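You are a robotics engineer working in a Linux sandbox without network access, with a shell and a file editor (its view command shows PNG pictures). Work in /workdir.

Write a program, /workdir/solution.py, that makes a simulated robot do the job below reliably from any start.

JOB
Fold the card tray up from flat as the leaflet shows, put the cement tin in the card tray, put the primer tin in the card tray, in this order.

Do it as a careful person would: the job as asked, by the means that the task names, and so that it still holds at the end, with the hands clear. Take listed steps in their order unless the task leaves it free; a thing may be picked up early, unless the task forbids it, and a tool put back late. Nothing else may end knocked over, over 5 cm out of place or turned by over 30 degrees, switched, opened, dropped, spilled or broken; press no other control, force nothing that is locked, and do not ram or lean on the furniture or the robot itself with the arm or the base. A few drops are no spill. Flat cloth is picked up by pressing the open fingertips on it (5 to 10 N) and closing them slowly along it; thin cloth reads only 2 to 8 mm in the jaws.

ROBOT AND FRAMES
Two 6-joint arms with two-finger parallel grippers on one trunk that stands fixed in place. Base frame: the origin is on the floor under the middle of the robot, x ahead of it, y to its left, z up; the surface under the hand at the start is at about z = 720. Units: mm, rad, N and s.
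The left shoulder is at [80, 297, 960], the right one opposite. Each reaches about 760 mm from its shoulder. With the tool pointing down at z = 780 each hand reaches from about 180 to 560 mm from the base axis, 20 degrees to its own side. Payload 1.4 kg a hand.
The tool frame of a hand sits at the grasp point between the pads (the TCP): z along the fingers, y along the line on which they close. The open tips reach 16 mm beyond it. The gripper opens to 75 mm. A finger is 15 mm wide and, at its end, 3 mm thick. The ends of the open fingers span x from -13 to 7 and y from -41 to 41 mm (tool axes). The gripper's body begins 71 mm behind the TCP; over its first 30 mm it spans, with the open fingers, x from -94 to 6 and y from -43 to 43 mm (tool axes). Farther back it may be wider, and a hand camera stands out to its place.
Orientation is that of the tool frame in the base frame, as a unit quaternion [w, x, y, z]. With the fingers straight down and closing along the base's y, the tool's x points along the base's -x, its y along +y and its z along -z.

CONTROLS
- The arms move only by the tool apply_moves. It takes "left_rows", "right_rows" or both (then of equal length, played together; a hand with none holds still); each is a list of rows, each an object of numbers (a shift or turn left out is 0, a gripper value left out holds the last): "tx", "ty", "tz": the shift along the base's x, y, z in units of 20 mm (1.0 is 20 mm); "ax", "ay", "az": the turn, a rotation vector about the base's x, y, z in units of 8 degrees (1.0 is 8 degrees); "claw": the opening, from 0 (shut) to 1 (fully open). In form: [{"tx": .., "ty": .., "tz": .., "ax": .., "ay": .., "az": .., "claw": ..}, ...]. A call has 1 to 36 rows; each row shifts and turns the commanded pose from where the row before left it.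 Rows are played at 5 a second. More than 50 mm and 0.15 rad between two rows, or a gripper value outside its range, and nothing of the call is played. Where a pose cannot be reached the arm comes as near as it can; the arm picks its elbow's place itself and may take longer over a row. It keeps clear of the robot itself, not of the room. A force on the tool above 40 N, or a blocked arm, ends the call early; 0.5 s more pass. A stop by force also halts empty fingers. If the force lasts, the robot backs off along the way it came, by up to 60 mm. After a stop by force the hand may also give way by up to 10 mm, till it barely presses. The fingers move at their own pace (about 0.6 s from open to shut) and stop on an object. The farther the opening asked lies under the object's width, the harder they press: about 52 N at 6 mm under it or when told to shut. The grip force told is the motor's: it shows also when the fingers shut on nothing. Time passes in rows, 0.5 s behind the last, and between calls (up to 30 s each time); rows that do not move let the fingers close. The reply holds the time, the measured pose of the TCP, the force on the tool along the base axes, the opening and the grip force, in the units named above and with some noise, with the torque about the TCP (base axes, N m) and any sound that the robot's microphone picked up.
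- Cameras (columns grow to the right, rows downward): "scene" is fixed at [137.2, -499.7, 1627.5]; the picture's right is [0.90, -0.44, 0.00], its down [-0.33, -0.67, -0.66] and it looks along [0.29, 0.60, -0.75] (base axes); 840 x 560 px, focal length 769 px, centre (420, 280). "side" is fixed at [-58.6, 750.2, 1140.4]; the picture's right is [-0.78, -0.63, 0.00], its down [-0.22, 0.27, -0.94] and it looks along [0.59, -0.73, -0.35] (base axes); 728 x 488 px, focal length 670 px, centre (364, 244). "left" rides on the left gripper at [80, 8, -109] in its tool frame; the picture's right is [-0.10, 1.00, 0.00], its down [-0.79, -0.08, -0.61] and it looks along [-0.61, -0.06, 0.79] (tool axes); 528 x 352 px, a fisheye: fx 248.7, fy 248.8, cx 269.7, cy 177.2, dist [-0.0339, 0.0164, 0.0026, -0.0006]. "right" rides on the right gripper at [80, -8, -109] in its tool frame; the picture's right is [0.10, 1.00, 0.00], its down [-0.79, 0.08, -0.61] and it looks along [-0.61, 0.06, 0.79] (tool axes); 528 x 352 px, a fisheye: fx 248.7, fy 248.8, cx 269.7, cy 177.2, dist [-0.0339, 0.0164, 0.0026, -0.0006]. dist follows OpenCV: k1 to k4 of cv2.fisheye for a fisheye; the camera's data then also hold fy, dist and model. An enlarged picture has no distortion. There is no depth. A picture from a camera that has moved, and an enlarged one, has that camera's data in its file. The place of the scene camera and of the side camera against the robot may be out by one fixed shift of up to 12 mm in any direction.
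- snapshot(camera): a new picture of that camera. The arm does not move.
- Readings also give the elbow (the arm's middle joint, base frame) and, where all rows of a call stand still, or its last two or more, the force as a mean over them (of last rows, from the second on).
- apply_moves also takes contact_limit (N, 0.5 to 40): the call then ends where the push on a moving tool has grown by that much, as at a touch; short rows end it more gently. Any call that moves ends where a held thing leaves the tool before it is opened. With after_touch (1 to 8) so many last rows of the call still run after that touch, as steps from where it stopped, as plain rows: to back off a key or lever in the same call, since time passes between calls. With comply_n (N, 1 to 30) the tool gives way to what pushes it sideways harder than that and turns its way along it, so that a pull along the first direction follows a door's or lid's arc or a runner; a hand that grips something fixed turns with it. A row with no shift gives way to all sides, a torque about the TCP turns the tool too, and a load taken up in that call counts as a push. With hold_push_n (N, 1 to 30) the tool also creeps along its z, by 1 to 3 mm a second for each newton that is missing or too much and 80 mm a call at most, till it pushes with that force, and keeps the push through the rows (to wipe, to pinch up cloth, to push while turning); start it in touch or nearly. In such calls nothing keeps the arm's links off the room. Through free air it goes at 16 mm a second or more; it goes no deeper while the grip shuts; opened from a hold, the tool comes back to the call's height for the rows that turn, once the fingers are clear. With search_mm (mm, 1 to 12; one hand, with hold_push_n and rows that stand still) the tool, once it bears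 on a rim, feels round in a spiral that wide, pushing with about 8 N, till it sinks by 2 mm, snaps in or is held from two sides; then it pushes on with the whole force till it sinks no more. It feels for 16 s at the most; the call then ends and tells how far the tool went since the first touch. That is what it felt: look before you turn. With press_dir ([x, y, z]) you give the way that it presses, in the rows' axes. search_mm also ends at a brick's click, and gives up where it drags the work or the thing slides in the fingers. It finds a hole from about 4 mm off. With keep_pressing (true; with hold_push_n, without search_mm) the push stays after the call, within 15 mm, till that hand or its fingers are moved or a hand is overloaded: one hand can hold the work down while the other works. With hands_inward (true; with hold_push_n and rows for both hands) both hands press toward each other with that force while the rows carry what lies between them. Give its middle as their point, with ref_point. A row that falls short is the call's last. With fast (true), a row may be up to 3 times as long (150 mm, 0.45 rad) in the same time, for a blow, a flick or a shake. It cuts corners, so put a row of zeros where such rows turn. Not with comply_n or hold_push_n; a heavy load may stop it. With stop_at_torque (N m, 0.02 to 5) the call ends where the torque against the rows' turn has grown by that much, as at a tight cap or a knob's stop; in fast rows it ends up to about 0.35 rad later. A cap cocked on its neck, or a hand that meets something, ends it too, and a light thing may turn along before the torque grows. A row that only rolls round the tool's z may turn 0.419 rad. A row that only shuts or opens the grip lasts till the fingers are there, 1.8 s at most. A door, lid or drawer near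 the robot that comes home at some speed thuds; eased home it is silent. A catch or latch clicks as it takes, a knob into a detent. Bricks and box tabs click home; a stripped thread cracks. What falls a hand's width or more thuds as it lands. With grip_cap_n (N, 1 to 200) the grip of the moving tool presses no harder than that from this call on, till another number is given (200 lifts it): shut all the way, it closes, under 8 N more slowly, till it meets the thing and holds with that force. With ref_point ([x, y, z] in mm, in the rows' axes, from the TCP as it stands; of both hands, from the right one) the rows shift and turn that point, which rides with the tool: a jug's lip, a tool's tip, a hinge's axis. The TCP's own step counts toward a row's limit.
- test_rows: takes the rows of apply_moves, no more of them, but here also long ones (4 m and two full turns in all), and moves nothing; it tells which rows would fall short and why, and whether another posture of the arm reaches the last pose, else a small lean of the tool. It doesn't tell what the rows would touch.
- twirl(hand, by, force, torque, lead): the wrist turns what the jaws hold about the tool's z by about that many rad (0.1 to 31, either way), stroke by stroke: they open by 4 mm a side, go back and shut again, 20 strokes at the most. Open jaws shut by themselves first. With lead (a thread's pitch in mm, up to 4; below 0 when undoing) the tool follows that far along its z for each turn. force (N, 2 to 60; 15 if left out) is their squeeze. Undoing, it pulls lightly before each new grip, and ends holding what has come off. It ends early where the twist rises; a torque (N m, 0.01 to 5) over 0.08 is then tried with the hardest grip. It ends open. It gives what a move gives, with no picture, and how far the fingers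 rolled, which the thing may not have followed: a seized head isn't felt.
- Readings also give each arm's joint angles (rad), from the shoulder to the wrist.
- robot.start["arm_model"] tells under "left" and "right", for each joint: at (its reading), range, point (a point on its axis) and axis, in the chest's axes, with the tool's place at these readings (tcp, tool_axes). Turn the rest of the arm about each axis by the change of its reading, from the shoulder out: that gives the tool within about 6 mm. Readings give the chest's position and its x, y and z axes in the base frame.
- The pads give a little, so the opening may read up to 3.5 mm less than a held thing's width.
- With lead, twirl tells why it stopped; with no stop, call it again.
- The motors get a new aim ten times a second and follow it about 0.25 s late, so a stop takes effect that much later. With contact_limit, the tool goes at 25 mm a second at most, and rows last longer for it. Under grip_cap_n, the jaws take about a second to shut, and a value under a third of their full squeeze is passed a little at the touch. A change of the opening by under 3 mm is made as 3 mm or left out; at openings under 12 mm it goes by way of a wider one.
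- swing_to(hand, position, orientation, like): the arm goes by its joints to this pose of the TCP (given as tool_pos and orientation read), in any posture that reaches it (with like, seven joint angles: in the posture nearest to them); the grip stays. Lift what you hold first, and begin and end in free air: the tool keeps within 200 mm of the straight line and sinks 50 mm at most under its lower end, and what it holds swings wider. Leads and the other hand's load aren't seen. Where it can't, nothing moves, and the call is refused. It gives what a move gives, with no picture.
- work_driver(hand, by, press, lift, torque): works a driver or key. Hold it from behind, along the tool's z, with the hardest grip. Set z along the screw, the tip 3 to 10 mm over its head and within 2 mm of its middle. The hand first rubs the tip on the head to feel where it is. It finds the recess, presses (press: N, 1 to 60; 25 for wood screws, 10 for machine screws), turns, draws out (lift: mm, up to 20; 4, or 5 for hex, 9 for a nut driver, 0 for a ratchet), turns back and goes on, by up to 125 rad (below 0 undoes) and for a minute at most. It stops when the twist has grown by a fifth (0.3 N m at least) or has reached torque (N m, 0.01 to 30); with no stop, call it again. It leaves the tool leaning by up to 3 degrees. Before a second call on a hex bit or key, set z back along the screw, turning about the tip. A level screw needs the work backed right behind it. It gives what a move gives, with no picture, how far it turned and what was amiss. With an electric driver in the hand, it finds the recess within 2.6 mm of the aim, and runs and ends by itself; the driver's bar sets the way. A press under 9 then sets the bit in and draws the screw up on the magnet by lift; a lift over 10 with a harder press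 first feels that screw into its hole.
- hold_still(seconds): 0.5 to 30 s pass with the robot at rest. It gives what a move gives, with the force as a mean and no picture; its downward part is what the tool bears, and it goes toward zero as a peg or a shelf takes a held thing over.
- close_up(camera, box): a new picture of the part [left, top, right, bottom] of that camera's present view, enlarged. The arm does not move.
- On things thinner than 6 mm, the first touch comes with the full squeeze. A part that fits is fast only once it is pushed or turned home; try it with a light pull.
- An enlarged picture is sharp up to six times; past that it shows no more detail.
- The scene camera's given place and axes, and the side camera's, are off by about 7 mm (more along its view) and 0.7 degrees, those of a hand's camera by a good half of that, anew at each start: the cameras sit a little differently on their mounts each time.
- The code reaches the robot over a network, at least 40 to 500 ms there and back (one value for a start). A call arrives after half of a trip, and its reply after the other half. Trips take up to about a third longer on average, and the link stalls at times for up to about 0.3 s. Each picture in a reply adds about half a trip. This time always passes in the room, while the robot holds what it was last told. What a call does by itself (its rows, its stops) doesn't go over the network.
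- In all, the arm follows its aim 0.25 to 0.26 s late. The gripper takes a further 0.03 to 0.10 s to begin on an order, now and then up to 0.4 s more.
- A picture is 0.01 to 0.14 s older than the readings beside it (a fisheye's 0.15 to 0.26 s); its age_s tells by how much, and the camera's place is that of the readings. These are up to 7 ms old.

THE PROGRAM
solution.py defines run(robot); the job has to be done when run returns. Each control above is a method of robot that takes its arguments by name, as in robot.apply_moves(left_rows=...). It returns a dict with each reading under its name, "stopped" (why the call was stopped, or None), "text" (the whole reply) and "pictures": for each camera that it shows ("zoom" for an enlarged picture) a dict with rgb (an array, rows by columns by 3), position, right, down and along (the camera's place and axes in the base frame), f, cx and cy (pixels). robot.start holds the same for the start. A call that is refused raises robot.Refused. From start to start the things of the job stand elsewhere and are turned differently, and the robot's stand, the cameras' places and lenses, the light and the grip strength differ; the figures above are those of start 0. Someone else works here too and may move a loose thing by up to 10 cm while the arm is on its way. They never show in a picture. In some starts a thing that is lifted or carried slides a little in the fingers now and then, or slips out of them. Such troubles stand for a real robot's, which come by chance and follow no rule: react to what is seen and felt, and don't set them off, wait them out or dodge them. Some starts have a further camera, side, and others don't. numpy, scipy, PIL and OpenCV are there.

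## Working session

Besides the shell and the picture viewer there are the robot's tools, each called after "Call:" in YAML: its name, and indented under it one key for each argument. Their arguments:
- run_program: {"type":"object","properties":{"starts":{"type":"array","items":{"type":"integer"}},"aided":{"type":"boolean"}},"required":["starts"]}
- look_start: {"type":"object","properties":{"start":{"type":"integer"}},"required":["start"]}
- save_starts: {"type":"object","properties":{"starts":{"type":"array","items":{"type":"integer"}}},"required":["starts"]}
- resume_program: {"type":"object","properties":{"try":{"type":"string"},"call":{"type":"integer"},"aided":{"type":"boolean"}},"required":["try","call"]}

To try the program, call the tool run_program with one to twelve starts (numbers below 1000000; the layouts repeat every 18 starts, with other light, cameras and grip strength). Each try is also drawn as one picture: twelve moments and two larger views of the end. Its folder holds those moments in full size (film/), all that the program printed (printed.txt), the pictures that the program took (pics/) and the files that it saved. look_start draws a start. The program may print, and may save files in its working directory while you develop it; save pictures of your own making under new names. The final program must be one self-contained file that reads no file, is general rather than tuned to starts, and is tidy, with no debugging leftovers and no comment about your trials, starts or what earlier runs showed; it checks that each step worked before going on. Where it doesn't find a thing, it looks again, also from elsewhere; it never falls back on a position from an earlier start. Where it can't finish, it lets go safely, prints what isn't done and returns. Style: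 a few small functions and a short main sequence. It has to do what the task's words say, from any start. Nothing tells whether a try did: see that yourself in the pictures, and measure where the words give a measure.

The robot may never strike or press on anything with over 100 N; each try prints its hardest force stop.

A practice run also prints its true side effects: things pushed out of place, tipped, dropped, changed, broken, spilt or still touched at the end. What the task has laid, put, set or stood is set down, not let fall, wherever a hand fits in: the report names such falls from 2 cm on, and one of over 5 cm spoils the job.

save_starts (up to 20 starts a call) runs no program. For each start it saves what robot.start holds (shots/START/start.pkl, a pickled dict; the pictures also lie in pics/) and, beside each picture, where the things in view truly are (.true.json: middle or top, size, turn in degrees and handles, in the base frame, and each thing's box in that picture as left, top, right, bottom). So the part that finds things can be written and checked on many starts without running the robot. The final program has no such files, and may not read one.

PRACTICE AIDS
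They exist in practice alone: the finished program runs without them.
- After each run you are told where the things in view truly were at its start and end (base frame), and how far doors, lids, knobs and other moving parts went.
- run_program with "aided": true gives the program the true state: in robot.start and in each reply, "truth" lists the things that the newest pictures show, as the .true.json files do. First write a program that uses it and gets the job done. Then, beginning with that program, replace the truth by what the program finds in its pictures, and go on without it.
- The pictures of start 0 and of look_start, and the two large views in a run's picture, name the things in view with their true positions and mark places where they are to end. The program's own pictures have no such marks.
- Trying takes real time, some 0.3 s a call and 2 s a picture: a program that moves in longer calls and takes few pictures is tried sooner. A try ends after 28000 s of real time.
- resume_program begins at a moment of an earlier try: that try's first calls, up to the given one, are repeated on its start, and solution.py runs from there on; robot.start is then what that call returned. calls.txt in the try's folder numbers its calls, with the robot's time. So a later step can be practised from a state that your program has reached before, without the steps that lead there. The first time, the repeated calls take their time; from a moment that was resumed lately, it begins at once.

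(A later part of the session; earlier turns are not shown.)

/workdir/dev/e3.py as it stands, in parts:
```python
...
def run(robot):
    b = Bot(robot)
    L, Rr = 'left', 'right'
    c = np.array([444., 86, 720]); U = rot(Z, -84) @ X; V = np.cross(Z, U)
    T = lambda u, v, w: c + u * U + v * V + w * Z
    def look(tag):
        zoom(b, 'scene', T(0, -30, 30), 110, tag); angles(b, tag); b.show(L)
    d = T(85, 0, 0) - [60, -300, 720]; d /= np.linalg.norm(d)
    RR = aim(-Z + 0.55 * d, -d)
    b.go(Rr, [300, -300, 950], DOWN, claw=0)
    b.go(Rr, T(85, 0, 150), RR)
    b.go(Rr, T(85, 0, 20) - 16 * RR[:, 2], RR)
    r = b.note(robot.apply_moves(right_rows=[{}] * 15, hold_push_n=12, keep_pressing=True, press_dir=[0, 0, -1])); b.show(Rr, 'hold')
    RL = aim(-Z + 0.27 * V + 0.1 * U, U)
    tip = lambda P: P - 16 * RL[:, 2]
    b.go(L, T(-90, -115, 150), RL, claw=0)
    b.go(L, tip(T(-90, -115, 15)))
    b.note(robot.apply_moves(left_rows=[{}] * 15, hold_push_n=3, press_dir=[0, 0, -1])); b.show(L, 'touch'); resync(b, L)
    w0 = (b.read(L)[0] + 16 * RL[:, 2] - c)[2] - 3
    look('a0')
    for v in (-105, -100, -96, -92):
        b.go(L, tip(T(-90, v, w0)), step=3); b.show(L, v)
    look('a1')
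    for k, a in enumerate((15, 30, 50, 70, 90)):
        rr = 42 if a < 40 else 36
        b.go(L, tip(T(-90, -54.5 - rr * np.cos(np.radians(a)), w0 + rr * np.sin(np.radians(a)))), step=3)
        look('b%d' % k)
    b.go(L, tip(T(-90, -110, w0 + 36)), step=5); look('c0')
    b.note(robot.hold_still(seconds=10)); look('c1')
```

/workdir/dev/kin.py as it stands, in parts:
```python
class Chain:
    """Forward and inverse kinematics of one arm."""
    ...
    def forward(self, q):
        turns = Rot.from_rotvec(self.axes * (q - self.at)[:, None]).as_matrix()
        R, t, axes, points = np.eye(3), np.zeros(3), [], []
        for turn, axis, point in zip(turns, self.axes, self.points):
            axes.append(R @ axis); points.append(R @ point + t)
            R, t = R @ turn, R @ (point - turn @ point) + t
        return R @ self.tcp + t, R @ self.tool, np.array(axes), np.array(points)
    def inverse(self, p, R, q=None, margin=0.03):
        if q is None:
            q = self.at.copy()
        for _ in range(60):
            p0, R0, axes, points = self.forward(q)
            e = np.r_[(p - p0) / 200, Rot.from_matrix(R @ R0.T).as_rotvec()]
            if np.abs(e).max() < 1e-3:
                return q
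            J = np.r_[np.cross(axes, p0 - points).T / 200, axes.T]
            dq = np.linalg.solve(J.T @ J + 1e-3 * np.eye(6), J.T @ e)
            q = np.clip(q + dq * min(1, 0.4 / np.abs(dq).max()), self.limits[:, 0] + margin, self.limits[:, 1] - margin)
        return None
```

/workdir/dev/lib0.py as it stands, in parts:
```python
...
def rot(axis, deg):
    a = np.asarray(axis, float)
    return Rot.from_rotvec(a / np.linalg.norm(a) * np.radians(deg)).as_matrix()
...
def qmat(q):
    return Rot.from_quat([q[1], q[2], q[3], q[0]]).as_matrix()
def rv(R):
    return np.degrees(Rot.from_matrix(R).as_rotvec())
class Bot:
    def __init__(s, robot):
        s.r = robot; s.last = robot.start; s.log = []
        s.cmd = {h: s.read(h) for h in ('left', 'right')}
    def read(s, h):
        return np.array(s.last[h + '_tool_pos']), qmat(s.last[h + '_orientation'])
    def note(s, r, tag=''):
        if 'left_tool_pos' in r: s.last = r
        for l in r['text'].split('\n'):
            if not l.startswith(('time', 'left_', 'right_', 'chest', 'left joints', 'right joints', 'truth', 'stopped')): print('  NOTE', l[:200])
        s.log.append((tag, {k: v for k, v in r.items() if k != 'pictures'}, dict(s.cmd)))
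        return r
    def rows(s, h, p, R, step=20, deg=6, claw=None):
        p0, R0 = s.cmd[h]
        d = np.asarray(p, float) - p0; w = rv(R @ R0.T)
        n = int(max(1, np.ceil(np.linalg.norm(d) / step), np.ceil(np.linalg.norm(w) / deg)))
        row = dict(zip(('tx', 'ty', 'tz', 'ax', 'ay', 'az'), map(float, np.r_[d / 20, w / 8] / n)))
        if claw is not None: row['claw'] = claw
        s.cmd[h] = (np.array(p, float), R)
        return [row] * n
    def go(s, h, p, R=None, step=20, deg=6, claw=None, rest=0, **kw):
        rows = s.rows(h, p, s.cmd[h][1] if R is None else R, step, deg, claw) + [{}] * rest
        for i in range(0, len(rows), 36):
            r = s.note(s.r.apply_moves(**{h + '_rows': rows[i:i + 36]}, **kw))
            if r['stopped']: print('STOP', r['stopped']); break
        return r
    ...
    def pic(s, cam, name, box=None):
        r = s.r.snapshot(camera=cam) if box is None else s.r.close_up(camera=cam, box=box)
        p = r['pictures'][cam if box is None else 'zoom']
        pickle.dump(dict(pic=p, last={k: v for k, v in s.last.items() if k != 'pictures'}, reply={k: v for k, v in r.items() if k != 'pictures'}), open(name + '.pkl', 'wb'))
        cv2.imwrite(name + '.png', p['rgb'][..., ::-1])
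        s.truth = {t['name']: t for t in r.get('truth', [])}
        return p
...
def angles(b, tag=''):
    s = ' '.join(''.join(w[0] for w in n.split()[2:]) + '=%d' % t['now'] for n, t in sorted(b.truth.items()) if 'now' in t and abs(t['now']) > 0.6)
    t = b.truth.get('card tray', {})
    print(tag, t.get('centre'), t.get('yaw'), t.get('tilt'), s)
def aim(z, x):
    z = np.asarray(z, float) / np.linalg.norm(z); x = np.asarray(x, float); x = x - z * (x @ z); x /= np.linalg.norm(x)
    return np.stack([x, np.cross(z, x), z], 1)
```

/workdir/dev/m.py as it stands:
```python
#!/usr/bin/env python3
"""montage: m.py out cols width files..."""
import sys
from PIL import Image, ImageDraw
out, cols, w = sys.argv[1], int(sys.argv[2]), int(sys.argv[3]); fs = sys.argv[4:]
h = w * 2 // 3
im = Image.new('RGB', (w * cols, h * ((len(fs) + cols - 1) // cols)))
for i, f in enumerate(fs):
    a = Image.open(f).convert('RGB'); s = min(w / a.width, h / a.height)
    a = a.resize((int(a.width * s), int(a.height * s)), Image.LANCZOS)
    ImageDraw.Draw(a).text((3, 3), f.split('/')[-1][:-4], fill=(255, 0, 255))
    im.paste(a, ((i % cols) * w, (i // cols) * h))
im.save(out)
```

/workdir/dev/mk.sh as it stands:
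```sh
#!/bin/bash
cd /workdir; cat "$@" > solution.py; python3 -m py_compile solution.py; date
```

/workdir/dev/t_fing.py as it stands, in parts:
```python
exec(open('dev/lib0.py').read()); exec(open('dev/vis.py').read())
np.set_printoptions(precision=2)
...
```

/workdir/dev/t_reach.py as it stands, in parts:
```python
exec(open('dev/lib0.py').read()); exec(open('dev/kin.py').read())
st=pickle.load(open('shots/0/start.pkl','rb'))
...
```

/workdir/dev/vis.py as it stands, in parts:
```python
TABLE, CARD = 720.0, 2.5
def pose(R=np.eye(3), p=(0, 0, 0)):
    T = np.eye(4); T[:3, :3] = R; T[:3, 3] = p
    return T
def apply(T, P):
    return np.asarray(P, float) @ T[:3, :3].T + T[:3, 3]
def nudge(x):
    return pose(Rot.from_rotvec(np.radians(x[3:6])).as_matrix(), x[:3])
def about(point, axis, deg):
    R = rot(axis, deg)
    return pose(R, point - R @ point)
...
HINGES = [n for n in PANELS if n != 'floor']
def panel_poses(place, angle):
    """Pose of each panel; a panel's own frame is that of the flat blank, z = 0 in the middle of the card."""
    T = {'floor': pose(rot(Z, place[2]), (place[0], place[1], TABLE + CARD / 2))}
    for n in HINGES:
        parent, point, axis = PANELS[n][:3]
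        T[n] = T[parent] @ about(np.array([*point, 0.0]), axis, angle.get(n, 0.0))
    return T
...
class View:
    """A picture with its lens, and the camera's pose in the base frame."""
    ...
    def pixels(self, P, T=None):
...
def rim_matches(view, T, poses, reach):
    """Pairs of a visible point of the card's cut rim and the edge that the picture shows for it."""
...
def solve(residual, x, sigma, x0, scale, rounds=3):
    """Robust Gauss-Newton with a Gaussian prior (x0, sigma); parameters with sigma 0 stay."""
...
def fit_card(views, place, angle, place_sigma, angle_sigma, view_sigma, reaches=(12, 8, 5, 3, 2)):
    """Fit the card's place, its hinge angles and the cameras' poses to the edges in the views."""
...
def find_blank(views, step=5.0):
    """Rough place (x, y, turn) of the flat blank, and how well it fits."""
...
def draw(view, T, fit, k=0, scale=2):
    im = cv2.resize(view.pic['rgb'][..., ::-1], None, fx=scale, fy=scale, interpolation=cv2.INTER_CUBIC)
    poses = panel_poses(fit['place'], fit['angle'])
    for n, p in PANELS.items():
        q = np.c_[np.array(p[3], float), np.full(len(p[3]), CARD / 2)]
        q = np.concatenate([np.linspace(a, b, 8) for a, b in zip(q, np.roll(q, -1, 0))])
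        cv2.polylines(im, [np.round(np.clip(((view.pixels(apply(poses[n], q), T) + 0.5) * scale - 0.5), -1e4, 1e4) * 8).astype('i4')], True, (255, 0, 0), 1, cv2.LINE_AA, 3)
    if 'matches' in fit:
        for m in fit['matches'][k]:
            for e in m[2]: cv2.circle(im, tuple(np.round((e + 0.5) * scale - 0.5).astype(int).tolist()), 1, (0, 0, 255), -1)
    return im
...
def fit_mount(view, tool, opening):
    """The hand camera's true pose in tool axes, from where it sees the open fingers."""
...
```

```bash
cd /workdir && cat > dev/t_joint.py <<'EOF'
for f in ('lib0','kin','vis'): exec(open(f'dev/{f}.py').read())
np.set_printoptions(precision=2)
import glob
st=pickle.load(open('shots/14/start.pkl','rb')); h='left'; C=Chain(st,h)
tool=pose(qmat(st[h+'_orientation']),st[h+'_tool_pos'])
mount,q=fit_mount(View(st['pictures'][h]),tool,75); print(mount[:3,3],q)
true=np.array([377,121,70.2]); rows=[]; prev=None
for fn in sorted(glob.glob('runs/007_start14/c*.pkl')):
    d=pickle.load(open(fn,'rb')); r=d['last']; v=View(d['pic'])
    tool=pose(qmat(r[h+'_orientation']),r[h+'_tool_pos']); 
    m2,q2=fit_mount(v,tool,75)
    v.T=tool@mount
    pl,sc=find_blank([v]); 
    if abs((pl[2]-true[2]+90)%180-90)<12: v.T=pose(rot(Z,true[2]),[*true[:2],0])@np.linalg.inv(pose(rot(Z,pl[2]),[*pl[:2],0]))@v.T
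    f=fit_card([v],true,{},[0,0,0],{},[[15,15,15,5,5,5]],(25,20,12,8,5,3,2))
    Tt=f['cams'][0]@np.linalg.inv(mount); qr=np.array(r[h+'_joint angles'])[C.use]
    qt=C.inverse(Tt[:3,3],Tt[:3,:3],qr,margin=-.3)
    fk=C.forward(qr)
    print(fn[-7:-4],f['good'],f['seen'],'m',m2[:3,3]-mount[:3,3],'dp',np.round(Tt[:3,3]-tool[:3,3],1),'dR',np.round(rv(Tt[:3,:3]@tool[:3,:3].T),1),'dq',np.degrees(qt-qr),'mv',np.sign(np.round(qr-prev,2)).astype(int) if prev is not None else '')
    rows.append((qr,qt,prev if prev is not None else qr,f['good'])); prev=qr
pickle.dump(rows,open('dev/j14.pkl','wb'))
EOF
python3 dev/t_joint.py
```

```text
[  84.67    8.24 -113.26] 0.9868421052631579
c00 186 281 m [-0.16 -0.38  0.24] dp [-0.2 -1.1 -4.2] dR [ 0.5 -6.3  1.8] dq [ 0.14 -4.84  7.54 -9.72  0.44  2.11] mv 
c01 173 255 m [ 0.07 -0.55  0.65] dp [ -4.5 -11.6   9.9] dR [-4.2 -5.5  1.5] dq [ 2.7  -3.57  4.18 -5.    2.14  4.49] mv [ 1 -1  1 -1  1  1]
c02 237 297 m [0.01 0.07 0.2 ] dp [-0.1 -2.   5.5] dR [-0.  -6.   1.3] dq [ 0.64 -5.2   6.08 -7.99  0.72  2.17] mv [-1 -1  1 -1 -1 -1]
c03 236 297 m [-0.    0.08  0.1 ] dp [ 0.4 -2.   5. ] dR [-0.1 -6.1  1.3] dq [ 0.61 -5.06  5.95 -8.1   0.67  2.  ] mv [0 0 0 1 0 1]
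c04 157 265 m [-0.17  0.11  0.22] dp [-6.   4.  10.8] dR [ 0.3 -5.8  1.7] dq [-1.04 -4.32  6.47 -8.56 -0.17  1.04] mv [-1  1 -1 -1 -1  1]
c05 164 265 m [-0.13 -0.18  0.46] dp [ -7.4 -13.6  15.6] dR [-4.6 -5.2  1.6] dq [ 6.85 -5.77  2.77  0.14  4.2   8.43] mv [ 1 -1  1  0  1  1]
c06 167 271 m [-0.11 -0.08  0.46] dp [ -7.5 -14.   15.7] dR [-4.5 -5.3  1.4] dq [ 6.97 -6.22  3.12 -0.39  4.07  8.11] mv [-1  1  1  0 -1  1]
c07 166 264 m [-0.04  0.16  0.27] dp [-1.5  4.2 -5.3] dR [ 1.  -6.6  1.4] dq [-1.43 -4.46  6.68 -8.94 -0.25  0.08] mv [-1  1 -1  1 -1 -1]
c08 214 264 m [0.11 0.23 0.51] dp [ -5.  -17.8 -10.9] dR [-4.1 -5.7  1.7] dq [ 2.47 -3.35  5.89 -8.53  0.16  4.53] mv [ 1  1 -1  1  1 -1]
c09 214 272 m [-0.09 -0.06  0.27] dp [ -4.6 -17.5 -10.5] dR [-4.  -5.6  1.9] dq [ 2.5  -3.19  5.63 -8.19  0.4   4.67] mv [ 0 -1  1 -1  0  1]
c10 212 268 m [-0.03 -0.07  0.47] dp [-1.1 -3.5 -4.6] dR [ 0.1 -6.4  1.6] dq [ 0.76 -5.34  7.23 -9.52  0.59  2.68] mv [-1 -1  1 -1 -1 -1]
c11 141 221 m [-0.06 -0.38  0.33] dp [-4.6 -7.2 20.1] dR [-4.1 -4.8  1.7] dq [ 2.53 -4.91  3.62 -3.02  1.75  4.38] mv [ 1 -1  1 -1  1  1]
c12 144 222 m [-0.06 -0.29  0.27] dp [-5.  -7.5 19.5] dR [-4.  -4.9  1.7] dq [ 2.86 -4.91  3.77 -3.23  1.96  4.5 ] mv [ 1  0  1  0  0 -1]
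c13 152 221 m [-0.14 -0.08  0.45] dp [ -6.  -12.7  12. ] dR [-4.2 -4.6  1.8] dq [ 2.9  -3.45  4.28 -6.39  2.85  3.74] mv [ 1  1 -1  1 -1 -1]
c14 162 280 m [-0.08  0.16  0.17] dp [ -7.4 -11.9  16.4] dR [-3.7 -5.   1.5] dq [ 3.78 -3.46  4.47 -7.07  4.02  3.47] mv [-1 -1  1 -1 -1  1]
c15 79 222 m [0.05 0.09 0.33] dp [ 35. -41.   7.] dR [-3.3 -1.2 -2.2] dq [  0.92   6.69 -10.17   0.67  -2.25   0.54] mv [ 0 -1  1 -1 -1  1]
c16 184 273 m [ 0.08 -0.33  0.31] dp [ -6.1 -12.5   7.8] dR [-3.3 -6.   1.7] dq [ 3.14 -4.89  5.61 -6.81  2.13  4.34] mv [-1 -1 -1  1  1 -1]Traceback (most recent call last):
  File "/workdir/dev/t_joint.py", line 19, in <module>
    print(fn[-7:-4],f['good'],f['seen'],'m',m2[:3,3]-mount[:3,3],'dp',np.round(Tt[:3,3]-tool[:3,3],1),'dR',np.round(rv(Tt[:3,:3]@tool[:3,:3].T),1),'dq',np.degrees(qt-qr),'mv',np.sign(np.round(qr-prev,2)).astype(int) if prev is not None else '')
                                                                                                                                                                   ~~^~~
TypeError: unsupported operand type(s) for -: 'NoneType' and 'float'
```

```bash
cd /workdir && python3 - <<'EOF'
s=open('dev/t_joint.py').read()
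i=s.index("    qt=C.inverse")
s=s[:i]+"""    if f['good']>110: rows.append((qr,tool,Tt,f['good']))
pickle.dump(rows,open('dev/j14.pkl','wb'))
"""
open('dev/t_joint.py','w').write(s)
EOF
python3 dev/t_joint.py; cat > dev/t_joint2.py <<'EOF'
for f in ('lib0','kin','vis'): exec(open(f'dev/{f}.py').read())
np.set_printoptions(precision=1)
st=pickle.load(open('shots/14/start.pkl','rb')); h='left'; C=Chain(st,h)
rows=pickle.load(open('dev/j14.pkl','rb'))
for qr,tool,Tt,g in sorted(rows,key=lambda r:r[0][4]):
    E=np.linalg.inv(tool)@Tt; p,R,ax,pts=C.forward(qr)
    w=rv(Tt[:3,:3]@tool[:3,:3].T)
    print('q',np.degrees(qr).round(0),'wrist-joint rot',np.linalg.solve(ax[3:].T,w),'dp',Tt[:3,3]-tool[:3,3], 'at J5',apply(Tt@np.linalg.inv(tool),pts[4])-pts[4],'fk',(p-tool[:3,3]).round(0))
EOF
python3 dev/t_joint2.py
```

```text
[  84.67    8.24 -113.26] 0.9868421052631579
q [  4. -36. 161.  28.  57.  31.] wrist-joint rot [-7.3  0.4  1.8] dp [-1.6 -0.8  4. ] at J5 [-20.8   1.4   3.6] fk [ 0.  0. -0.]
q [ -7.  20. 146.  -8.  58.  86.] wrist-joint rot [-6.9  0.2  2.1] dp [-6.   4.  10.8] at J5 [-22.2   2.5   8.5] fk [-0. -0. -0.]
q [  0.  10. 148.   4.  59. -19.] wrist-joint rot [-6.8  0.4  1.5] dp [-0.1 -2.   5.5] at J5 [-19.6  -1.3   7.9] fk [ 0.  0. -0.]
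q [  0.  10. 148.   6.  59. -17.] wrist-joint rot [-6.8  0.3  1.4] dp [ 0.4 -2.   5. ] at J5 [-19.1  -1.2   7.7] fk [-0.  0. -0.]
q [  5.  21. 124.  40.  60.   2.] wrist-joint rot [-7.3  0.5  1.9] dp [-1.1 -3.5 -4.6] at J5 [-19.1  -1.1   6. ] fk [ 0. -0.  0.]
q [-10.  15. 138.  31.  64.  49.] wrist-joint rot [-7.4 -0.3  1.5] dp [-1.5  4.2 -5.3] at J5 [-19.5   3.    2.5] fk [-0. -0. -0.]
q [  0.  32. 117.  38.  72. -15.] wrist-joint rot [-6.9  0.3  1.9] dp [-0.2 -1.1 -4.2] at J5 [-18.6   0.4   6.4] fk [-0. -0. -0.]
q [ 21.  -9. 148.  36.  74. 104.] wrist-joint rot [-7.6  0.4  2. ] dp [-3.  -6.9  1.6] at J5 [-23.    0.4   2.6] fk [-0.  0. -0.]
q [ 21.  -8. 146.  38.  74. 106.] wrist-joint rot [-8.   0.6  2.2] dp [-2.9 -6.6 -0.6] at J5 [-24.4   0.7   1.2] fk [ 0.  0. -0.]
q [ 18.  24. 146. -30.  77.  67.] wrist-joint rot [-6.4  0.6  1.5] dp [-5.8 -4.4 18.1] at J5 [-22.9   0.9  10.7] fk [ 0. -1.  0.]
q [ 27.   6. 149.  -2.  84.  25.] wrist-joint rot [-6.4  0.3  1.6] dp [ -2.6 -11.3  10.4] at J5 [-20.4  -0.9   8.3] fk [-0.  0. -0.]
q [ 28.   5. 149.  -2.  86.  29.] wrist-joint rot [-6.4  0.8  1.6] dp [ -1.3 -10.   10.1] at J5 [-19.9  -0.9   8.3] fk [ 0.  0. -0.]
q [ 28.   5. 149.  -2.  86.  29.] wrist-joint rot [-6.5  0.9  1.6] dp [-1.2 -9.8 10.2] at J5 [-20.2  -0.7   8.4] fk [ 0.  0. -0.]
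q [ 13.   3. 142.  12.  86. -14.] wrist-joint rot [-6.6  0.4  1.8] dp [-1.4 -6.1  8.6] at J5 [-21.7  -0.3   8.5] fk [ 0. -0.  0.]
q [ 15.  14. 131.  56.  91. 116.] wrist-joint rot [-6.8 -0.2  1.8] dp [ 1.9 -7.8 -2.3] at J5 [-16.6  -1.8   6.4] fk [0. 0. 0.]
q [ 35.  13. 149. -27.  92.  10.] wrist-joint rot [-6.2  0.9  1.1] dp [ -7.4 -11.9  16.4] at J5 [-23.6  -2.1   9.1] fk [-0.  0. -0.]
q [ 16.  11. 133.  55.  93. 117.] wrist-joint rot [-6.5 -0.3  1.7] dp [ 2.  -7.8 -0.5] at J5 [-15.9  -1.6   7.1] fk [-0.  0.  0.]
q [ 16.  11. 133.  55.  94. 117.] wrist-joint rot [-6.9 -0.2  1.6] dp [ 2.  -7.6 -1.4] at J5 [-16.7  -1.2   6.6] fk [ 0.  0. -0.]
q [ 25.   6. 140.  27.  97.  23.] wrist-joint rot [-6.5  0.6  1.8] dp [ -0.4 -11.6   1.1] at J5 [-19.2  -2.5   6.6] fk [ 0.  0. -0.]
q [ 28.  10. 133.  16.  98. -34.] wrist-joint rot [-6.6  0.6  1.7] dp [ -6.1 -12.5   7.8] at J5 [-23.4  -2.9   8.2] fk [ 0. -0. -0.]
q [ 26.   9. 136.  30.  98.  25.] wrist-joint rot [-6.6  0.3  1.8] dp [ -0.3 -11.7   0.1] at J5 [-18.7  -1.6   6.5] fk [ 0.  0. -0.]
q [ 41.  14. 130.   2.  99.  -2.] wrist-joint rot [-6.   0.9  1.5] dp [ -6.  -12.7  12. ] at J5 [-20.7  -0.8   8.7] fk [ 0. -0.  0.]
q [ 45.  41.  88.  69. 103.  41.] wrist-joint rot [-6.6  0.6  2. ] dp [ -5.  -17.8 -10.9] at J5 [-17.2  -5.1   2.5] fk [ 0. -0.  0.]
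q [ 45.  38.  92.  65. 103.  42.] wrist-joint rot [-6.3  0.7  2.2] dp [ -4.6 -17.5 -10.5] at J5 [-16.6  -4.7   1.9] fk [ 0. -0. -0.]
q [ 38.  -8. 169.  -8. 114. 106.] wrist-joint rot [-6.4  0.4  1.5] dp [ -7.5 -14.   15.7] at J5 [-22.6  -2.9   8.5] fk [ 0. -0. -0.]
q [ 54. -38. 156.  40. 114. 110.] wrist-joint rot [-6.3  1.1  1.1] dp [-11.6 -17.9   8.7] at J5 [-24.8  -4.9   2.3] fk [ 0.  0. -0.]
q [ 54. -38. 156.  40. 115. 110.] wrist-joint rot [-6.5  1.2  1.2] dp [-12.  -19.6  10.3] at J5 [-25.7  -6.1   3.6] fk [ 0. -0. -0.]
q [ 32.   8. 153. -12. 116. 109.] wrist-joint rot [-5.5  0.2  2. ] dp [-5.  -7.5 19.5] at J5 [-18.5   0.9  11.9] fk [0. 0. 0.]
q [ 32.   8. 152. -12. 116. 111.] wrist-joint rot [-5.3  0.1  2.1] dp [-4.6 -7.2 20.1] at J5 [-17.7   1.2  12.5] fk [ 0. -0.  0.]
q [ 39.  -8. 168.  -8. 116. 105.] wrist-joint rot [-6.2  0.5  1.8] dp [ -7.4 -13.6  15.6] at J5 [-22.1  -2.8   8.4] fk [ 0. -0.  0.]
q [ 39.  15. 135.   5. 123.  43.] wrist-joint rot [-6.1  0.7  1.6] dp [ -4.5 -11.6   9.9] at J5 [-19.7  -0.2   8.8] fk [ 0. -0. -0.]
```

```bash
cd /workdir && cat > dev/t_joint3.py <<'EOF'
for f in ('lib0','kin','vis'): exec(open(f'dev/{f}.py').read())
from scipy.optimize import least_squares
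np.set_printoptions(precision=2)
st=pickle.load(open('shots/14/start.pkl','rb')); h='left'; C=Chain(st,h)
rows=pickle.load(open('dev/j14.pkl','rb'))
def grav(q):
    p,R,ax,pts=C.forward(q)
    ms=[(1.5,(pts[1]+pts[2])/2,1),(1.0,(pts[2]+pts[3])/2,2),(.45,pts[4],3),(.4,pts[5],4),(.6,p+R@[-44,0,-90],5)]
    return np.array([sum(m*9.81e-3*np.cross(c-pts[j],-Z)@ax[j] for m,c,k in ms if k>=j) for j in range(6)])
G=[grav(r[0]) for r in rows]; print(np.min(G,0),np.max(G,0))
def pred(x,i):
    qr,tool,Tt,g=rows[i]
    dq=x[:6]+x[12:18]*G[i]+x[18:24]*np.tanh(G[i]/0.05)
    p,R,_,_=C.forward(qr+np.radians(dq)); p0,R0,_,_=C.forward(qr)
    T=pose(R,p)@np.linalg.inv(pose(R0,p0))@tool
    return pose(p=x[6:9])@T@nudge(np.r_[x[9:12],x[24:27]])
for name,sig in (('off',[5]*6+[0]*21),('off+base',[5]*6+[10]*3+[0]*18),('off+tool',[5]*6+[0]*3+[10]*3+[0]*15),('off+sag',[5]*6+[0]*6+[1]*6+[0]*9),('off+base+tool',[5]*6+[10]*6+[0]*12+[1]*3),('all',[5]*6+[10]*6+[1]*6+[1]*6+[1]*3)):
    sig=np.array(sig,float); fr=sig>0
    def full(y): x=np.zeros(27); x[fr]=y; return x
    def res(y):
        x=full(y); return np.array([np.r_[(T:=pred(x,i))[:3,3]-r[2][:3,3],3*rv(T[:3,:3]@r[2][:3,:3].T)] for i,r in enumerate(rows)])
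    s=least_squares(lambda y:np.r_[res(y).ravel(),y/sig[fr]],np.zeros(fr.sum()),loss='soft_l1')
    print(name,s.x,'rms',res(s.x).std(0)/[1,1,1,3,3,3])
EOF
python3 dev/t_joint3.py
```

```text
[ 0.    0.33  3.03 -0.43 -0.29 -0.  ] [0.   9.45 5.46 1.27 0.29 0.  ]
off [ 1.91 -4.49  5.09 -6.95  0.83  3.44] rms [3.63 5.28 5.04 0.89 0.85 0.17]
off+base [ -0.67  -0.93   0.9   -6.58   0.24   1.02 -23.71  -3.76  -0.42] rms [1.44 1.23 1.91 0.29 0.42 0.18]
off+tool [ 1.41 -2.33  4.67 -8.76  0.83  2.96  2.53  0.15 -8.02] rms [4.43 3.35 3.04 0.76 0.74 0.18]
off+sag [ 1.64 -6.6   6.53 -7.2   0.51  3.32  0.    0.38 -0.35  0.39  2.89  0.  ] rms [4.24 3.99 1.83 1.31 0.81 0.31]
off+base+tool [ -0.71  -1.08   0.97  -6.52   0.23   0.94 -23.52  -4.25  -2.27  -0.65  -0.34  -1.47  -0.08   0.07  -0.04] rms [1.38 1.13 1.88 0.27 0.42 0.18]
all [ -0.76  -1.65  -0.2   -6.42   0.16   0.89 -24.79  -4.74  -1.77  -1.3    0.43  -0.31   0.     0.11   0.25   0.35  -0.41   0.    -0.    -0.06  -0.01  -0.01   0.08   0.04  -0.18  -0.05  -0.05] rms [1.15 1.04 1.56 0.23 0.41 0.2 ]
```

```bash
cd /workdir
cat > dev/world.py <<'EOF'
PLACE, LIFT, ANGLES = slice(0, 3), slice(3, 6), slice(6, 18)
ERROR = {'left': slice(18, 27), 'right': slice(27, 36), 'scene': slice(36, 42), 'side': slice(42, 48)}
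ARM_SIGMA = np.array([1.0, 1.5, 1.5, 4, 3, 3, 12, 12, 8])
class Hand:
    """One arm. Poses given to it and returned by it are true poses of the fingertips' middle."""
    def __init__(self, world, name):
        self.world, self.name = world, name
        self.chain = Chain(world.robot.start, name)
        self.mount = None
        self.seen_at = self.joints()
        self.aim = self.read()
    def get(self, key):
        return self.world.reply[f'{self.name}_{key}']
    def joints(self):
        return np.array(self.get('joint angles'))[self.chain.use]
    def read(self):
        return pose(qmat(self.get('orientation')), self.get('tool_pos'))
    def correction(self, q, error):
        p0, R0 = self.chain.forward(q)[:2]
        p, R = self.chain.forward(q + np.radians(error[:6]))[:2]
        return pose(R, p + error[6:]) @ np.linalg.inv(pose(R0, p0))
    def tip(self):
        return self.correction(self.joints(), self.world.x[ERROR[self.name]]) @ self.read() @ TIP
    def reading_for(self, tip, q=None):
        """The pose that the arm reads when its fingertips are truly at tip, and its joint angles there."""
        error = self.world.x[ERROR[self.name]]; offset = np.radians(error[:6])
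        T = tip @ np.linalg.inv(TIP)
        q = self.chain.inverse(T[:3, 3] - error[6:], T[:3, :3], (self.joints() if q is None else q) + offset, offset)
        if q is None:
            return None, None
        p, R = self.chain.forward(q - offset)[:2]
        return pose(R, p), q - offset
    def rows(self, tips, claw=None, step=25, deg=7):
        rows, q = [], None
        for tip in tips:
            T, q = self.reading_for(tip, q)
            if T is None:
                raise Trouble(f'the {self.name} hand cannot reach {tip[:3, 3].round()}')
            shift, turn = T[:3, 3] - self.aim[:3, 3], rv(T[:3, :3] @ self.aim[:3, :3].T)
            n = int(max(1, np.ceil(np.linalg.norm(shift) / step), np.ceil(np.linalg.norm(turn) / deg)))
            rows += [dict(zip(('tx', 'ty', 'tz', 'ax', 'ay', 'az'), (np.r_[shift / 20, turn / 8] / n).tolist())) for _ in range(n)]
            self.aim = T
        if claw is not None:
            rows[0]['claw'] = claw / 75
        return rows
    def play(self, rows, **options):
        for i in range(0, len(rows), 36):
            reply = self.world.call('apply_moves', **{self.name + '_rows': rows[i:i + 36]}, **options)
            if reply['stopped'] or 'out of reach' in reply['text'] or 'hold_push_n' in options:
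                self.aim = self.read()
            if reply['stopped'] or 'out of reach' in reply['text']:
                return False
        return True
    def move(self, *tips, claw=None, step=25, deg=7, rest=0, **options):
        return self.play(self.rows(tips, claw, step, deg) + [{}] * rest, **options)
    def settle(self, tip, tries=3, within=0.8):
        """Go to tip in free air, making up for the sag and friction of the joints."""
        for _ in range(tries):
            want, now = self.reading_for(tip)[0], self.read()
            shift, turn = want[:3, 3] - now[:3, 3], rv(want[:3, :3] @ now[:3, :3].T)
            if np.linalg.norm(shift) < within and np.linalg.norm(turn) < 0.4:
                break
            n = int(max(1, np.ceil(np.linalg.norm(shift) / 10), np.ceil(np.linalg.norm(turn) / 5)))
            self.play([dict(zip(('tx', 'ty', 'tz', 'ax', 'ay', 'az'), (np.r_[shift / 20, turn / 8] / n).tolist()))] * n + [{}])
            self.aim = want
    def press(self, force, rows=10, **options):
        return self.play([{}] * rows, hold_push_n=force, press_dir=[0, 0, -1], **options)
    def grip(self, opening, cap=200, rest=2):
        return self.play([{'claw': opening / 75}] + [{}] * rest, grip_cap_n=cap)
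TIP = pose(p=(0, 0, 16))
class Trouble(Exception):
    pass
class World:
    """What is known of the card and of the errors of the arms and cameras: a mean x and a covariance."""
    def __init__(self, robot):
        self.robot, self.reply = robot, robot.start
        self.x = np.zeros(48)
        self.cov = np.diag(np.r_[30, 30, 10, np.full(15, 0.01), ARM_SIGMA, ARM_SIGMA, [8, 8, 8, 0.5, 0.5, 0.5] * 2] ** 2)
        self.hands = {h: Hand(self, h) for h in ('left', 'right')}
        self.fixed = [c for c in ('scene', 'side') if c in robot.start['pictures']]
        for h, hand in self.hands.items():
            hand.mount, quality = fit_mount(View(robot.start['pictures'][h]), hand.read(), hand.get('opening'))
    def call(self, control, **arguments):
        reply = getattr(self.robot, control)(**arguments)
        if 'left_tool_pos' in reply:
            self.reply = reply
        if reply['stopped']: print('  STOP', reply['stopped'][:150])
        for l in reply['text'].split('\n'):
            if not l.startswith(('time', 'left_', 'right_', 'chest', 'left joints', 'right joints', 'truth', 'stopped')) and control != 'snapshot' and control != 'close_up': print('  NOTE', l[:200])
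        if 'truth' in reply and reply['truth']: self.truth = {t['name']: t for t in reply['truth']}
        return reply
    def frame(self):
        return pose(rot(Z, self.x[2]), (self.x[0], self.x[1], TABLE))
    def poses(self, x=None):
        x = self.x if x is None else x
        return panel_poses(x[PLACE], dict(zip(HINGES, x[ANGLES])), x[LIFT])
    def camera(self, name, view, x):
        if name in self.hands:
            hand = self.hands[name]
            return hand.correction(hand.joints(), x[ERROR[name]]) @ hand.read() @ hand.mount
        return view.T @ nudge(x[ERROR[name]])
    def forget(self, index, sigma, value=None):
        index = np.arange(48)[index]
        if value is not None: self.x[index] = value
        self.cov[index, :] = self.cov[:, index] = 0
        self.cov[index, index] = np.square(sigma)
    def expect(self, hinge, angle, sigma):
        self.forget([6 + HINGES.index(hinge)], sigma, angle)
    def angle(self, hinge):
        return self.x[6 + HINGES.index(hinge)]
    def loosen(self, shift, turn):
        self.cov[PLACE, PLACE] += np.diag(np.square([shift, shift, turn]))
    def update(self, views, reaches=(12, 8, 5, 3, 2)):
        """Fit everything to the card's edges in these views; returns the share of the edges that fit."""
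        for name, hand in self.hands.items():
            if name in views:
                moved = min(1.0, 0.1 + np.linalg.norm(hand.joints() - hand.seen_at))
                self.cov[ERROR[name], ERROR[name]] += np.diag(np.r_[[0.2] * 6, [1.0] * 3] ** 2) * moved
                hand.seen_at = hand.joints()
        x, information = self.x.copy(), np.linalg.inv(self.cov)
        for reach in reaches:
            blocks = {}
            for name, view in views.items():
                found = rim_matches(view, self.camera(name, view, x), self.poses(x), reach)
                if found: blocks[name] = found
            for _ in range(2):
                H, g, errors = information.copy(), information @ (x - self.x), []
                steps = [self.poses(x + 0.01 * np.eye(48)[i]) for i in range(18)]
                now = self.poses(x)
                for name, found in blocks.items():
                    view, T = views[name], self.camera(name, views[name], x)
                    edge, normal = (np.concatenate([m[k] for m in found]) for k in (2, 3))
                    def miss(poses, T):
                        return ((view.pixels(np.concatenate([apply(poses[m[0]], m[1]) for m in found]), T) - edge) * normal).sum(1)
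                    r = miss(now, T); J = np.zeros((len(r), 48))
                    for i in range(18):
                        J[:, i] = (miss(steps[i], T) - r) / 0.01
                    for i in range(48)[ERROR[name]]:
                        J[:, i] = (miss(now, self.camera(name, view, x + 0.01 * np.eye(48)[i])) - r) / 0.01
                    w = 1 / (1 + (r / (reach / 3)) ** 2) / max(reach / 3, 1.2) ** 2
                    H += J.T @ (J * w[:, None]); g += J.T @ (w * r); errors.append(r)
                x = x - np.linalg.solve(H, g)
        self.x, self.cov = x, np.linalg.inv(H)
        self.blocks = blocks
        self.quality = {n: (int((np.abs(r) < 1.2).sum()), sum(m[4] for m in blocks[n])) for n, r in zip(blocks, errors)}
        return self.quality
    def look(self, *cameras, tag=None, **options):
        views = {c: View(self.call('snapshot', camera=c)['pictures'][c]) for c in cameras}
        q = self.update(views, **options)
        if tag:
            for c, v in views.items():
                cv2.imwrite(f'{tag}_{c}.jpg', draw(v, self.camera(c, v, self.x), dict(poses=self.poses(), matches=[self.blocks.get(c, [])]), scale=2 if c in self.hands else 1))
        return q
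    def begin(self):
        views = {c: View(p) for c, p in self.robot.start['pictures'].items()}
        place, score = find_blank([views[c] for c in self.fixed])
        self.x[PLACE] = place
        self.update({c: views[c] for c in self.fixed})
        return self.update({'left': views['left']}, (30, 20, 12, 8, 5, 3, 2))
def zoom(w, cam, P, half, name):
    v = View(w.robot.start['pictures'][cam]); T = w.camera(cam, v, w.x)
    c = v.pixels(P, T); s = half * v.pic['f'] / np.linalg.norm(np.asarray(P) - T[:3, 3]); H, W = v.light.shape
    r = w.call('close_up', camera=cam, box=[float(max(0, c[0] - 1.5 * s)), float(max(0, c[1] - s)), float(min(W, c[0] + 1.5 * s)), float(min(H, c[1] + s))])
    cv2.imwrite(name + '.jpg', r['pictures']['zoom']['rgb'][..., ::-1])
def report(w, tag, *hands):
    T = getattr(w, 'truth', {})
    s = ' '.join(''.join(a[0] for a in n.split()[2:]) + '=%d' % t['now'] for n, t in sorted(T.items()) if 'now' in t and abs(t['now']) > 0.6)
    t = T.get('card tray', {})
    line = f"{tag} {t.get('centre')} {t.get('yaw')} t{t.get('tilt')} {s}"
    for h in hands:
        tip = np.linalg.inv(w.frame()) @ h.tip()
        line += f" | {h.name[0]} {tip[:3, 3]} z{(tip[:3, 2] * 57.3).round()} F{np.array(h.get('wrist_force')).round()} o{h.get('opening')}"
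    print(line)
EOF
python3 - <<'EOF'
s=open('dev/kin.py').read()
s=s.replace("def inverse(self, p, R, q=None, margin=0.03):","def inverse(self, p, R, q=None, offset=0.0, margin=0.03):").replace("self.limits[:, 0] + margin, self.limits[:, 1] - margin)","self.limits[:, 0] + offset + margin, self.limits[:, 1] + offset - margin)").replace("< 1e-3:","< 2e-4:").replace("1e-3 * np.eye(6)","2e-4 * np.eye(6)")
open('dev/kin.py','w').write(s)
s=open('dev/vis.py').read()
s=s.replace("def panel_poses(place, angle):","def panel_poses(place, angle, lift=(0, 0, 0)):").replace("(place[0], place[1], TABLE + CARD / 2))}","(place[0], place[1], TABLE + CARD / 2)) @ nudge(np.r_[0, 0, lift, 0])}")
s=s.replace("    poses = panel_poses(fit['place'], fit['angle'])\n","    poses = fit['poses'] if 'poses' in fit else panel_poses(fit['place'], fit['angle'])\n")
open('dev/vis.py','w').write(s)
s=open('dev/lib0.py').read()
i=s.index('class Bot'); j=s.index('def aim')
open('dev/lib.py','w').write(s[:i]+s[j:])
EOF
cat > dev/e5.py <<'EOF'
def run(robot):
    w = World(robot); print(w.begin(), w.x[:3]); L = w.hands['left']
    # tray frame: x along the length (to the left), y toward the robot
    F = lambda u, v, h, R: w.frame() @ pose(R, (u, v, h))
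    R0 = aim(-Z, -X)
    L.move(F(0, 80, 120, R0), rest=2); print(w.look('left', tag='a'), w.x[18:27])
    L.move(F(0, 76, 25, R0), rest=2); print(w.look('left', tag='b'), w.x[18:27])
    R1 = rot(X, -2) @ R0
    L.settle(F(0, 76, 8, R1)); report(w, 'above', L)
    L.press(6); report(w, 'pressed', L)
    def see(tag):
        zoom(w, 'side', apply(w.frame(), (0, 75, 20)), 70, tag); report(w, tag, L)
    see('c0')
    for o in (70, 65, 60):
        L.grip(o, cap=6, rest=4); print(L.get('gripper_force')); see('c%d' % o)
    start = L.tip(); o = L.get('opening')
    pivot = start[:3, 3] - w.frame()[:3, 1] * o / 2
    L.play([{'claw': 0}], grip_cap_n=5)
    for k, a in enumerate((5, 10, 20, 30, 40)):
        L.move(pose(p=(0, 0, -1)) @ about(pivot, w.frame()[:3, 0], a) @ start, deg=2); see('d%d' % k)
    L.grip(75); see('e0')
    L.move(pose(p=(0, 0, 60)) @ L.tip()); see('e1')
    w.call('hold_still', seconds=10); see('e2')
EOF
dev/mk.sh dev/lib.py dev/kin.py dev/vis.py dev/world.py dev/e5.py
```

```text
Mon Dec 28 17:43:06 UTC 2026
```

Call:
run_program:
  starts: [17]
  aided: true

```text
start 17: the program crashed; ended at 35 s after 28 calls; force stops 0; side effects: sales tray is still touched; picture: runs/008_start17/film.png
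truly, at the start (base frame, mm): card tray middle [421.0, 262.0, 721.0], turned -91.0 degrees; cement tin middle [475.0, -132.0, 764.0], turned 69.0 degrees; card tray inside top [425.0, 262.0, 723.0], turned -91.0 degrees; primer tin middle [382.0, -96.0, 764.0], turned 69.0 degrees; blue t-shirt middle [463.0, -406.0, 765.0], its own corners (two of the hem, then the upper outer ends) [[563.0, -450.0, 722.0], [530.0, -431.0, 721.0], [560.0, -366.0, 750.0], [560.0, -381.0, 724.0]], the middle of its top edge [405.0, -384.0, 798.0], 12% lying open; card tray front wall middle [345.0, 263.0, 721.0], turned to -0.0 degrees (shut 90.0, open 0.0); card tray right front ear middle [345.0, 136.0, 721.0], turned to 0.0 degrees (shut 90.0, open 0.0); card tray right outer wall middle [419.0, 129.0, 721.0], turned to 0.0 degrees (shut 90.0, open 0.0); card tray right wall top middle [418.0, 102.0, 721.0], turned to -0.0 degrees (shut 90.0, open 0.0); card tray left front ear middle [349.0, 390.0, 721.0], turned to 0.0 degrees (shut 90.0, open 0.0); card tray right inner wall middle [418.0, 75.0, 721.0], turned to -0.0 degrees (shut 90.0, open 0.0); card tray back wall middle [497.0, 260.0, 721.0], turned to -0.0 degrees (shut 90.0, open 0.0); card tray right back ear middle [493.0, 133.0, 721.0], turned to 0.0 degrees (shut 90.0, open 0.0); card tray left outer wall middle [423.0, 394.0, 721.0], turned to 0.0 degrees (shut 90.0, open 0.0); card tray left wall top middle [424.0, 421.0, 721.0], turned to -0.0 degrees (shut 90.0, open 0.0); card tray left back ear middle [497.0, 387.0, 721.0], turned to 0.0 degrees (shut 90.0, open 0.0)
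truly, at the end (base frame, mm): card tray middle [418.0, 261.0, 721.0], turned -91.0 degrees; cement tin middle [475.0, -132.0, 764.0], turned 69.0 degrees; card tray inside top [422.0, 261.0, 723.0], turned -91.0 degrees; primer tin middle [382.0, -96.0, 764.0], turned 69.0 degrees; card tray front wall middle [342.0, 262.0, 722.0], turned to 0.1 degrees (shut 90.0, open 0.0); card tray left front ear middle [345.0, 389.0, 722.0], turned to 0.0 degrees (shut 90.0, open 0.0); card tray right front ear middle [342.0, 135.0, 722.0], turned to 0.0 degrees (shut 90.0, open 0.0); card tray back wall middle [493.0, 260.0, 722.0], turned to 0.0 degrees (shut 90.0, open 0.0); card tray left outer wall middle [419.0, 394.0, 722.0], turned to 0.0 degrees (shut 90.0, open 0.0); card tray right outer wall middle [416.0, 129.0, 722.0], turned to 0.0 degrees (shut 90.0, open 0.0); card tray left wall top middle [420.0, 421.0, 722.0], turned to -0.0 degrees (shut 90.0, open 0.0); card tray right wall top middle [416.0, 101.0, 722.0], turned to -0.0 degrees (shut 90.0, open 0.0); blue t-shirt middle [463.0, -406.0, 765.0], its own corners (two of the hem, then the upper outer ends) [[563.0, -450.0, 722.0], [530.0, -431.0, 721.0], [560.0, -366.0, 750.0], [560.0, -381.0, 724.0]], the middle of its top edge [405.0, -384.0, 798.0], 12% lying open; card tray left back ear middle [493.0, 387.0, 722.0], turned to 0.0 degrees (shut 90.0, open 0.0); card tray right back ear middle [490.0, 133.0, 722.0], turned to 0.0 degrees (shut 90.0, open 0.0); card tray left inner wall middle [420.0, 448.0, 722.0], turned to -0.0 degrees (shut 90.0, open 0.0)
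truly, parts that move: card tray front wall turns from 90 (shut) to 0 (open) degrees: -0 at the start, -0 to 5.5 on the way, 0.1 at the end; card tray right front ear turns from 90 (shut) to 0 (open) degrees: 0 at the start, 0 to 0 on the way, 0 at the end; card tray right outer wall turns from 90 (shut) to 0 (open) degrees: 0 at the start, 0 to 0 on the way, 0 at the end; card tray right wall top turns from 90 (shut) to 0 (open) degrees: -0 at the start, -0 to -0 on the way, -0 at the end; card tray left front ear turns from 90 (shut) to 0 (open) degrees: 0 at the start, 0 to 0 on the way, 0 at the end; card tray right inner wall turns from 90 (shut) to 0 (open) degrees: -0 at the start, -0 to -0 on the way, -0 at the end; card tray back wall turns from 90 (shut) to 0 (open) degrees: -0 at the start, -0 to -0 on the way, 0 at the end; card tray right back ear turns from 90 (shut) to 0 (open) degrees: 0 at the start, 0 to 0 on the way, 0 at the end
{'left': (238, 261)} [428.8 266.6  89. ]
{'left': (165, 265)} [-0.1 -0.5  0.5 -2.3 -0.1 -2.4 -1.2  4.5 -0.2]
{'left': (151, 244)} [-0.2 -0.6  0.3 -2.  -0.1 -2.5 -0.9  4.  -1.4]
above [421.0, 262.0, 721.0] -91.0 t0  | l [-0.2 76.3  6.8] z[  0.  -2. -57.] F[-0.  1. -0.] o74.9
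pressed [421.0, 262.0, 721.0] -91.0 t0  | l [ 0.5 74.5  0.4] z[  0.  -2. -57.] F[-4.  2.  8.] o74.9
c0 [421.0, 262.0, 721.0] -91.0 t0  | l [ 0.5 74.5  0.4] z[  0.  -2. -57.] F[-4.  2.  8.] o74.9
0.2
c70 [421.0, 262.0, 721.0] -91.0 t0  | l [ 0.3 73.1  0.2] z[ -0.  -3. -57.] F[-2.  1.  9.] o68.6
0.1
c65 [421.0, 262.0, 721.0] -91.0 t0  | l [-0.3 72.2  0.4] z[ -0.  -3. -57.] F[-0.  1.  7.] o65.8
0.7
c60 [421.0, 262.0, 722.0] -91.0 t0  | l [-0.3 70.7  0.3] z[ -0.  -3. -57.] F[-1.  1.  7.] o59.0
d0 [421.0, 261.0, 721.0] -91.0 t0 fw=5 | l [-0.7 71.4  2.5] z[ -1.   2. -57.] F[-3.  0.  8.] o55.4
d1 [420.0, 261.0, 721.0] -91.0 t0  | l [-0.4 66.7  4.5] z[ -1.   6. -57.] F[3. 1. 5.] o42.1
d2 [417.0, 261.0, 721.0] -91.0 t0  | l [ 0.1 66.1  4.4] z[ -1.  16. -55.] F[ 4.  1. -1.] o0.0
d3 [417.0, 261.0, 721.0] -91.0 t0  | l [ 0.9 67.5  7.5] z[ -1.  26. -51.] F[-3.  1.  0.] o0.0
d4 [417.0, 261.0, 721.0] -91.0 t0  | l [ 0.2 65.  10.6] z[ -1.  34. -46.] F[-1. -0.  0.] o0.0
e0 [418.0, 261.0, 721.0] -91.0 t0  | l [ 0.2 83.6 29.8] z[ -1.  38. -43.] F[0. 0. 4.] o74.4
Traceback (most recent call last):
  File "solution.py", line 453, in run
    L.move(pose(p=(0, 0, 60)) @ L.tip()); see('e1')
    ~~~~~~^^^^^^^^^^^^^^^^^^^^^^^^^^^^^^
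  File "solution.py", line 313, in move
    return self.play(self.rows(tips, claw, step, deg) + [{}] * rest, **options)
                     ~~~~~~~~~^^^^^^^^^^^^^^^^^^^^^^^
  File "solution.py", line 296, in rows
    raise Trouble(f'the {self.name} hand cannot reach {tip[:3, 3].round()}')
<run_path>.Trouble: the left hand cannot reach [344. 268. 810.]
```

```bash
cd /workdir/runs/008_start17; cat calls.txt | tr '\n' ';'; ../../dev/m.py ../../dev/t.png 3 520 b_left.jpg c0.jpg c60.jpg d0.jpg d1.jpg d2.jpg
```

```text
1 4.3 s apply_moves;2 4.3 s snapshot;3 6.3 s apply_moves;4 6.4 s snapshot;5 8.0 s apply_moves;6 9.0 s apply_moves;7 10.0 s apply_moves;8 12.6 s apply_moves;9 12.7 s close_up;10 14.5 s apply_moves;11 14.6 s close_up;12 16.3 s apply_moves;13 16.4 s close_up;14 18.0 s apply_moves;15 18.1 s close_up;16 23.7 s apply_moves;17 24.9 s apply_moves;18 25.0 s close_up;19 26.8 s apply_moves;20 26.9 s close_up;21 29.1 s apply_moves;22 29.2 s close_up;23 30.9 s apply_moves;24 30.9 s close_up;25 32.6 s apply_moves;26 32.7 s close_up;27 34.5 s apply_moves;28 34.6 s close_up;
```

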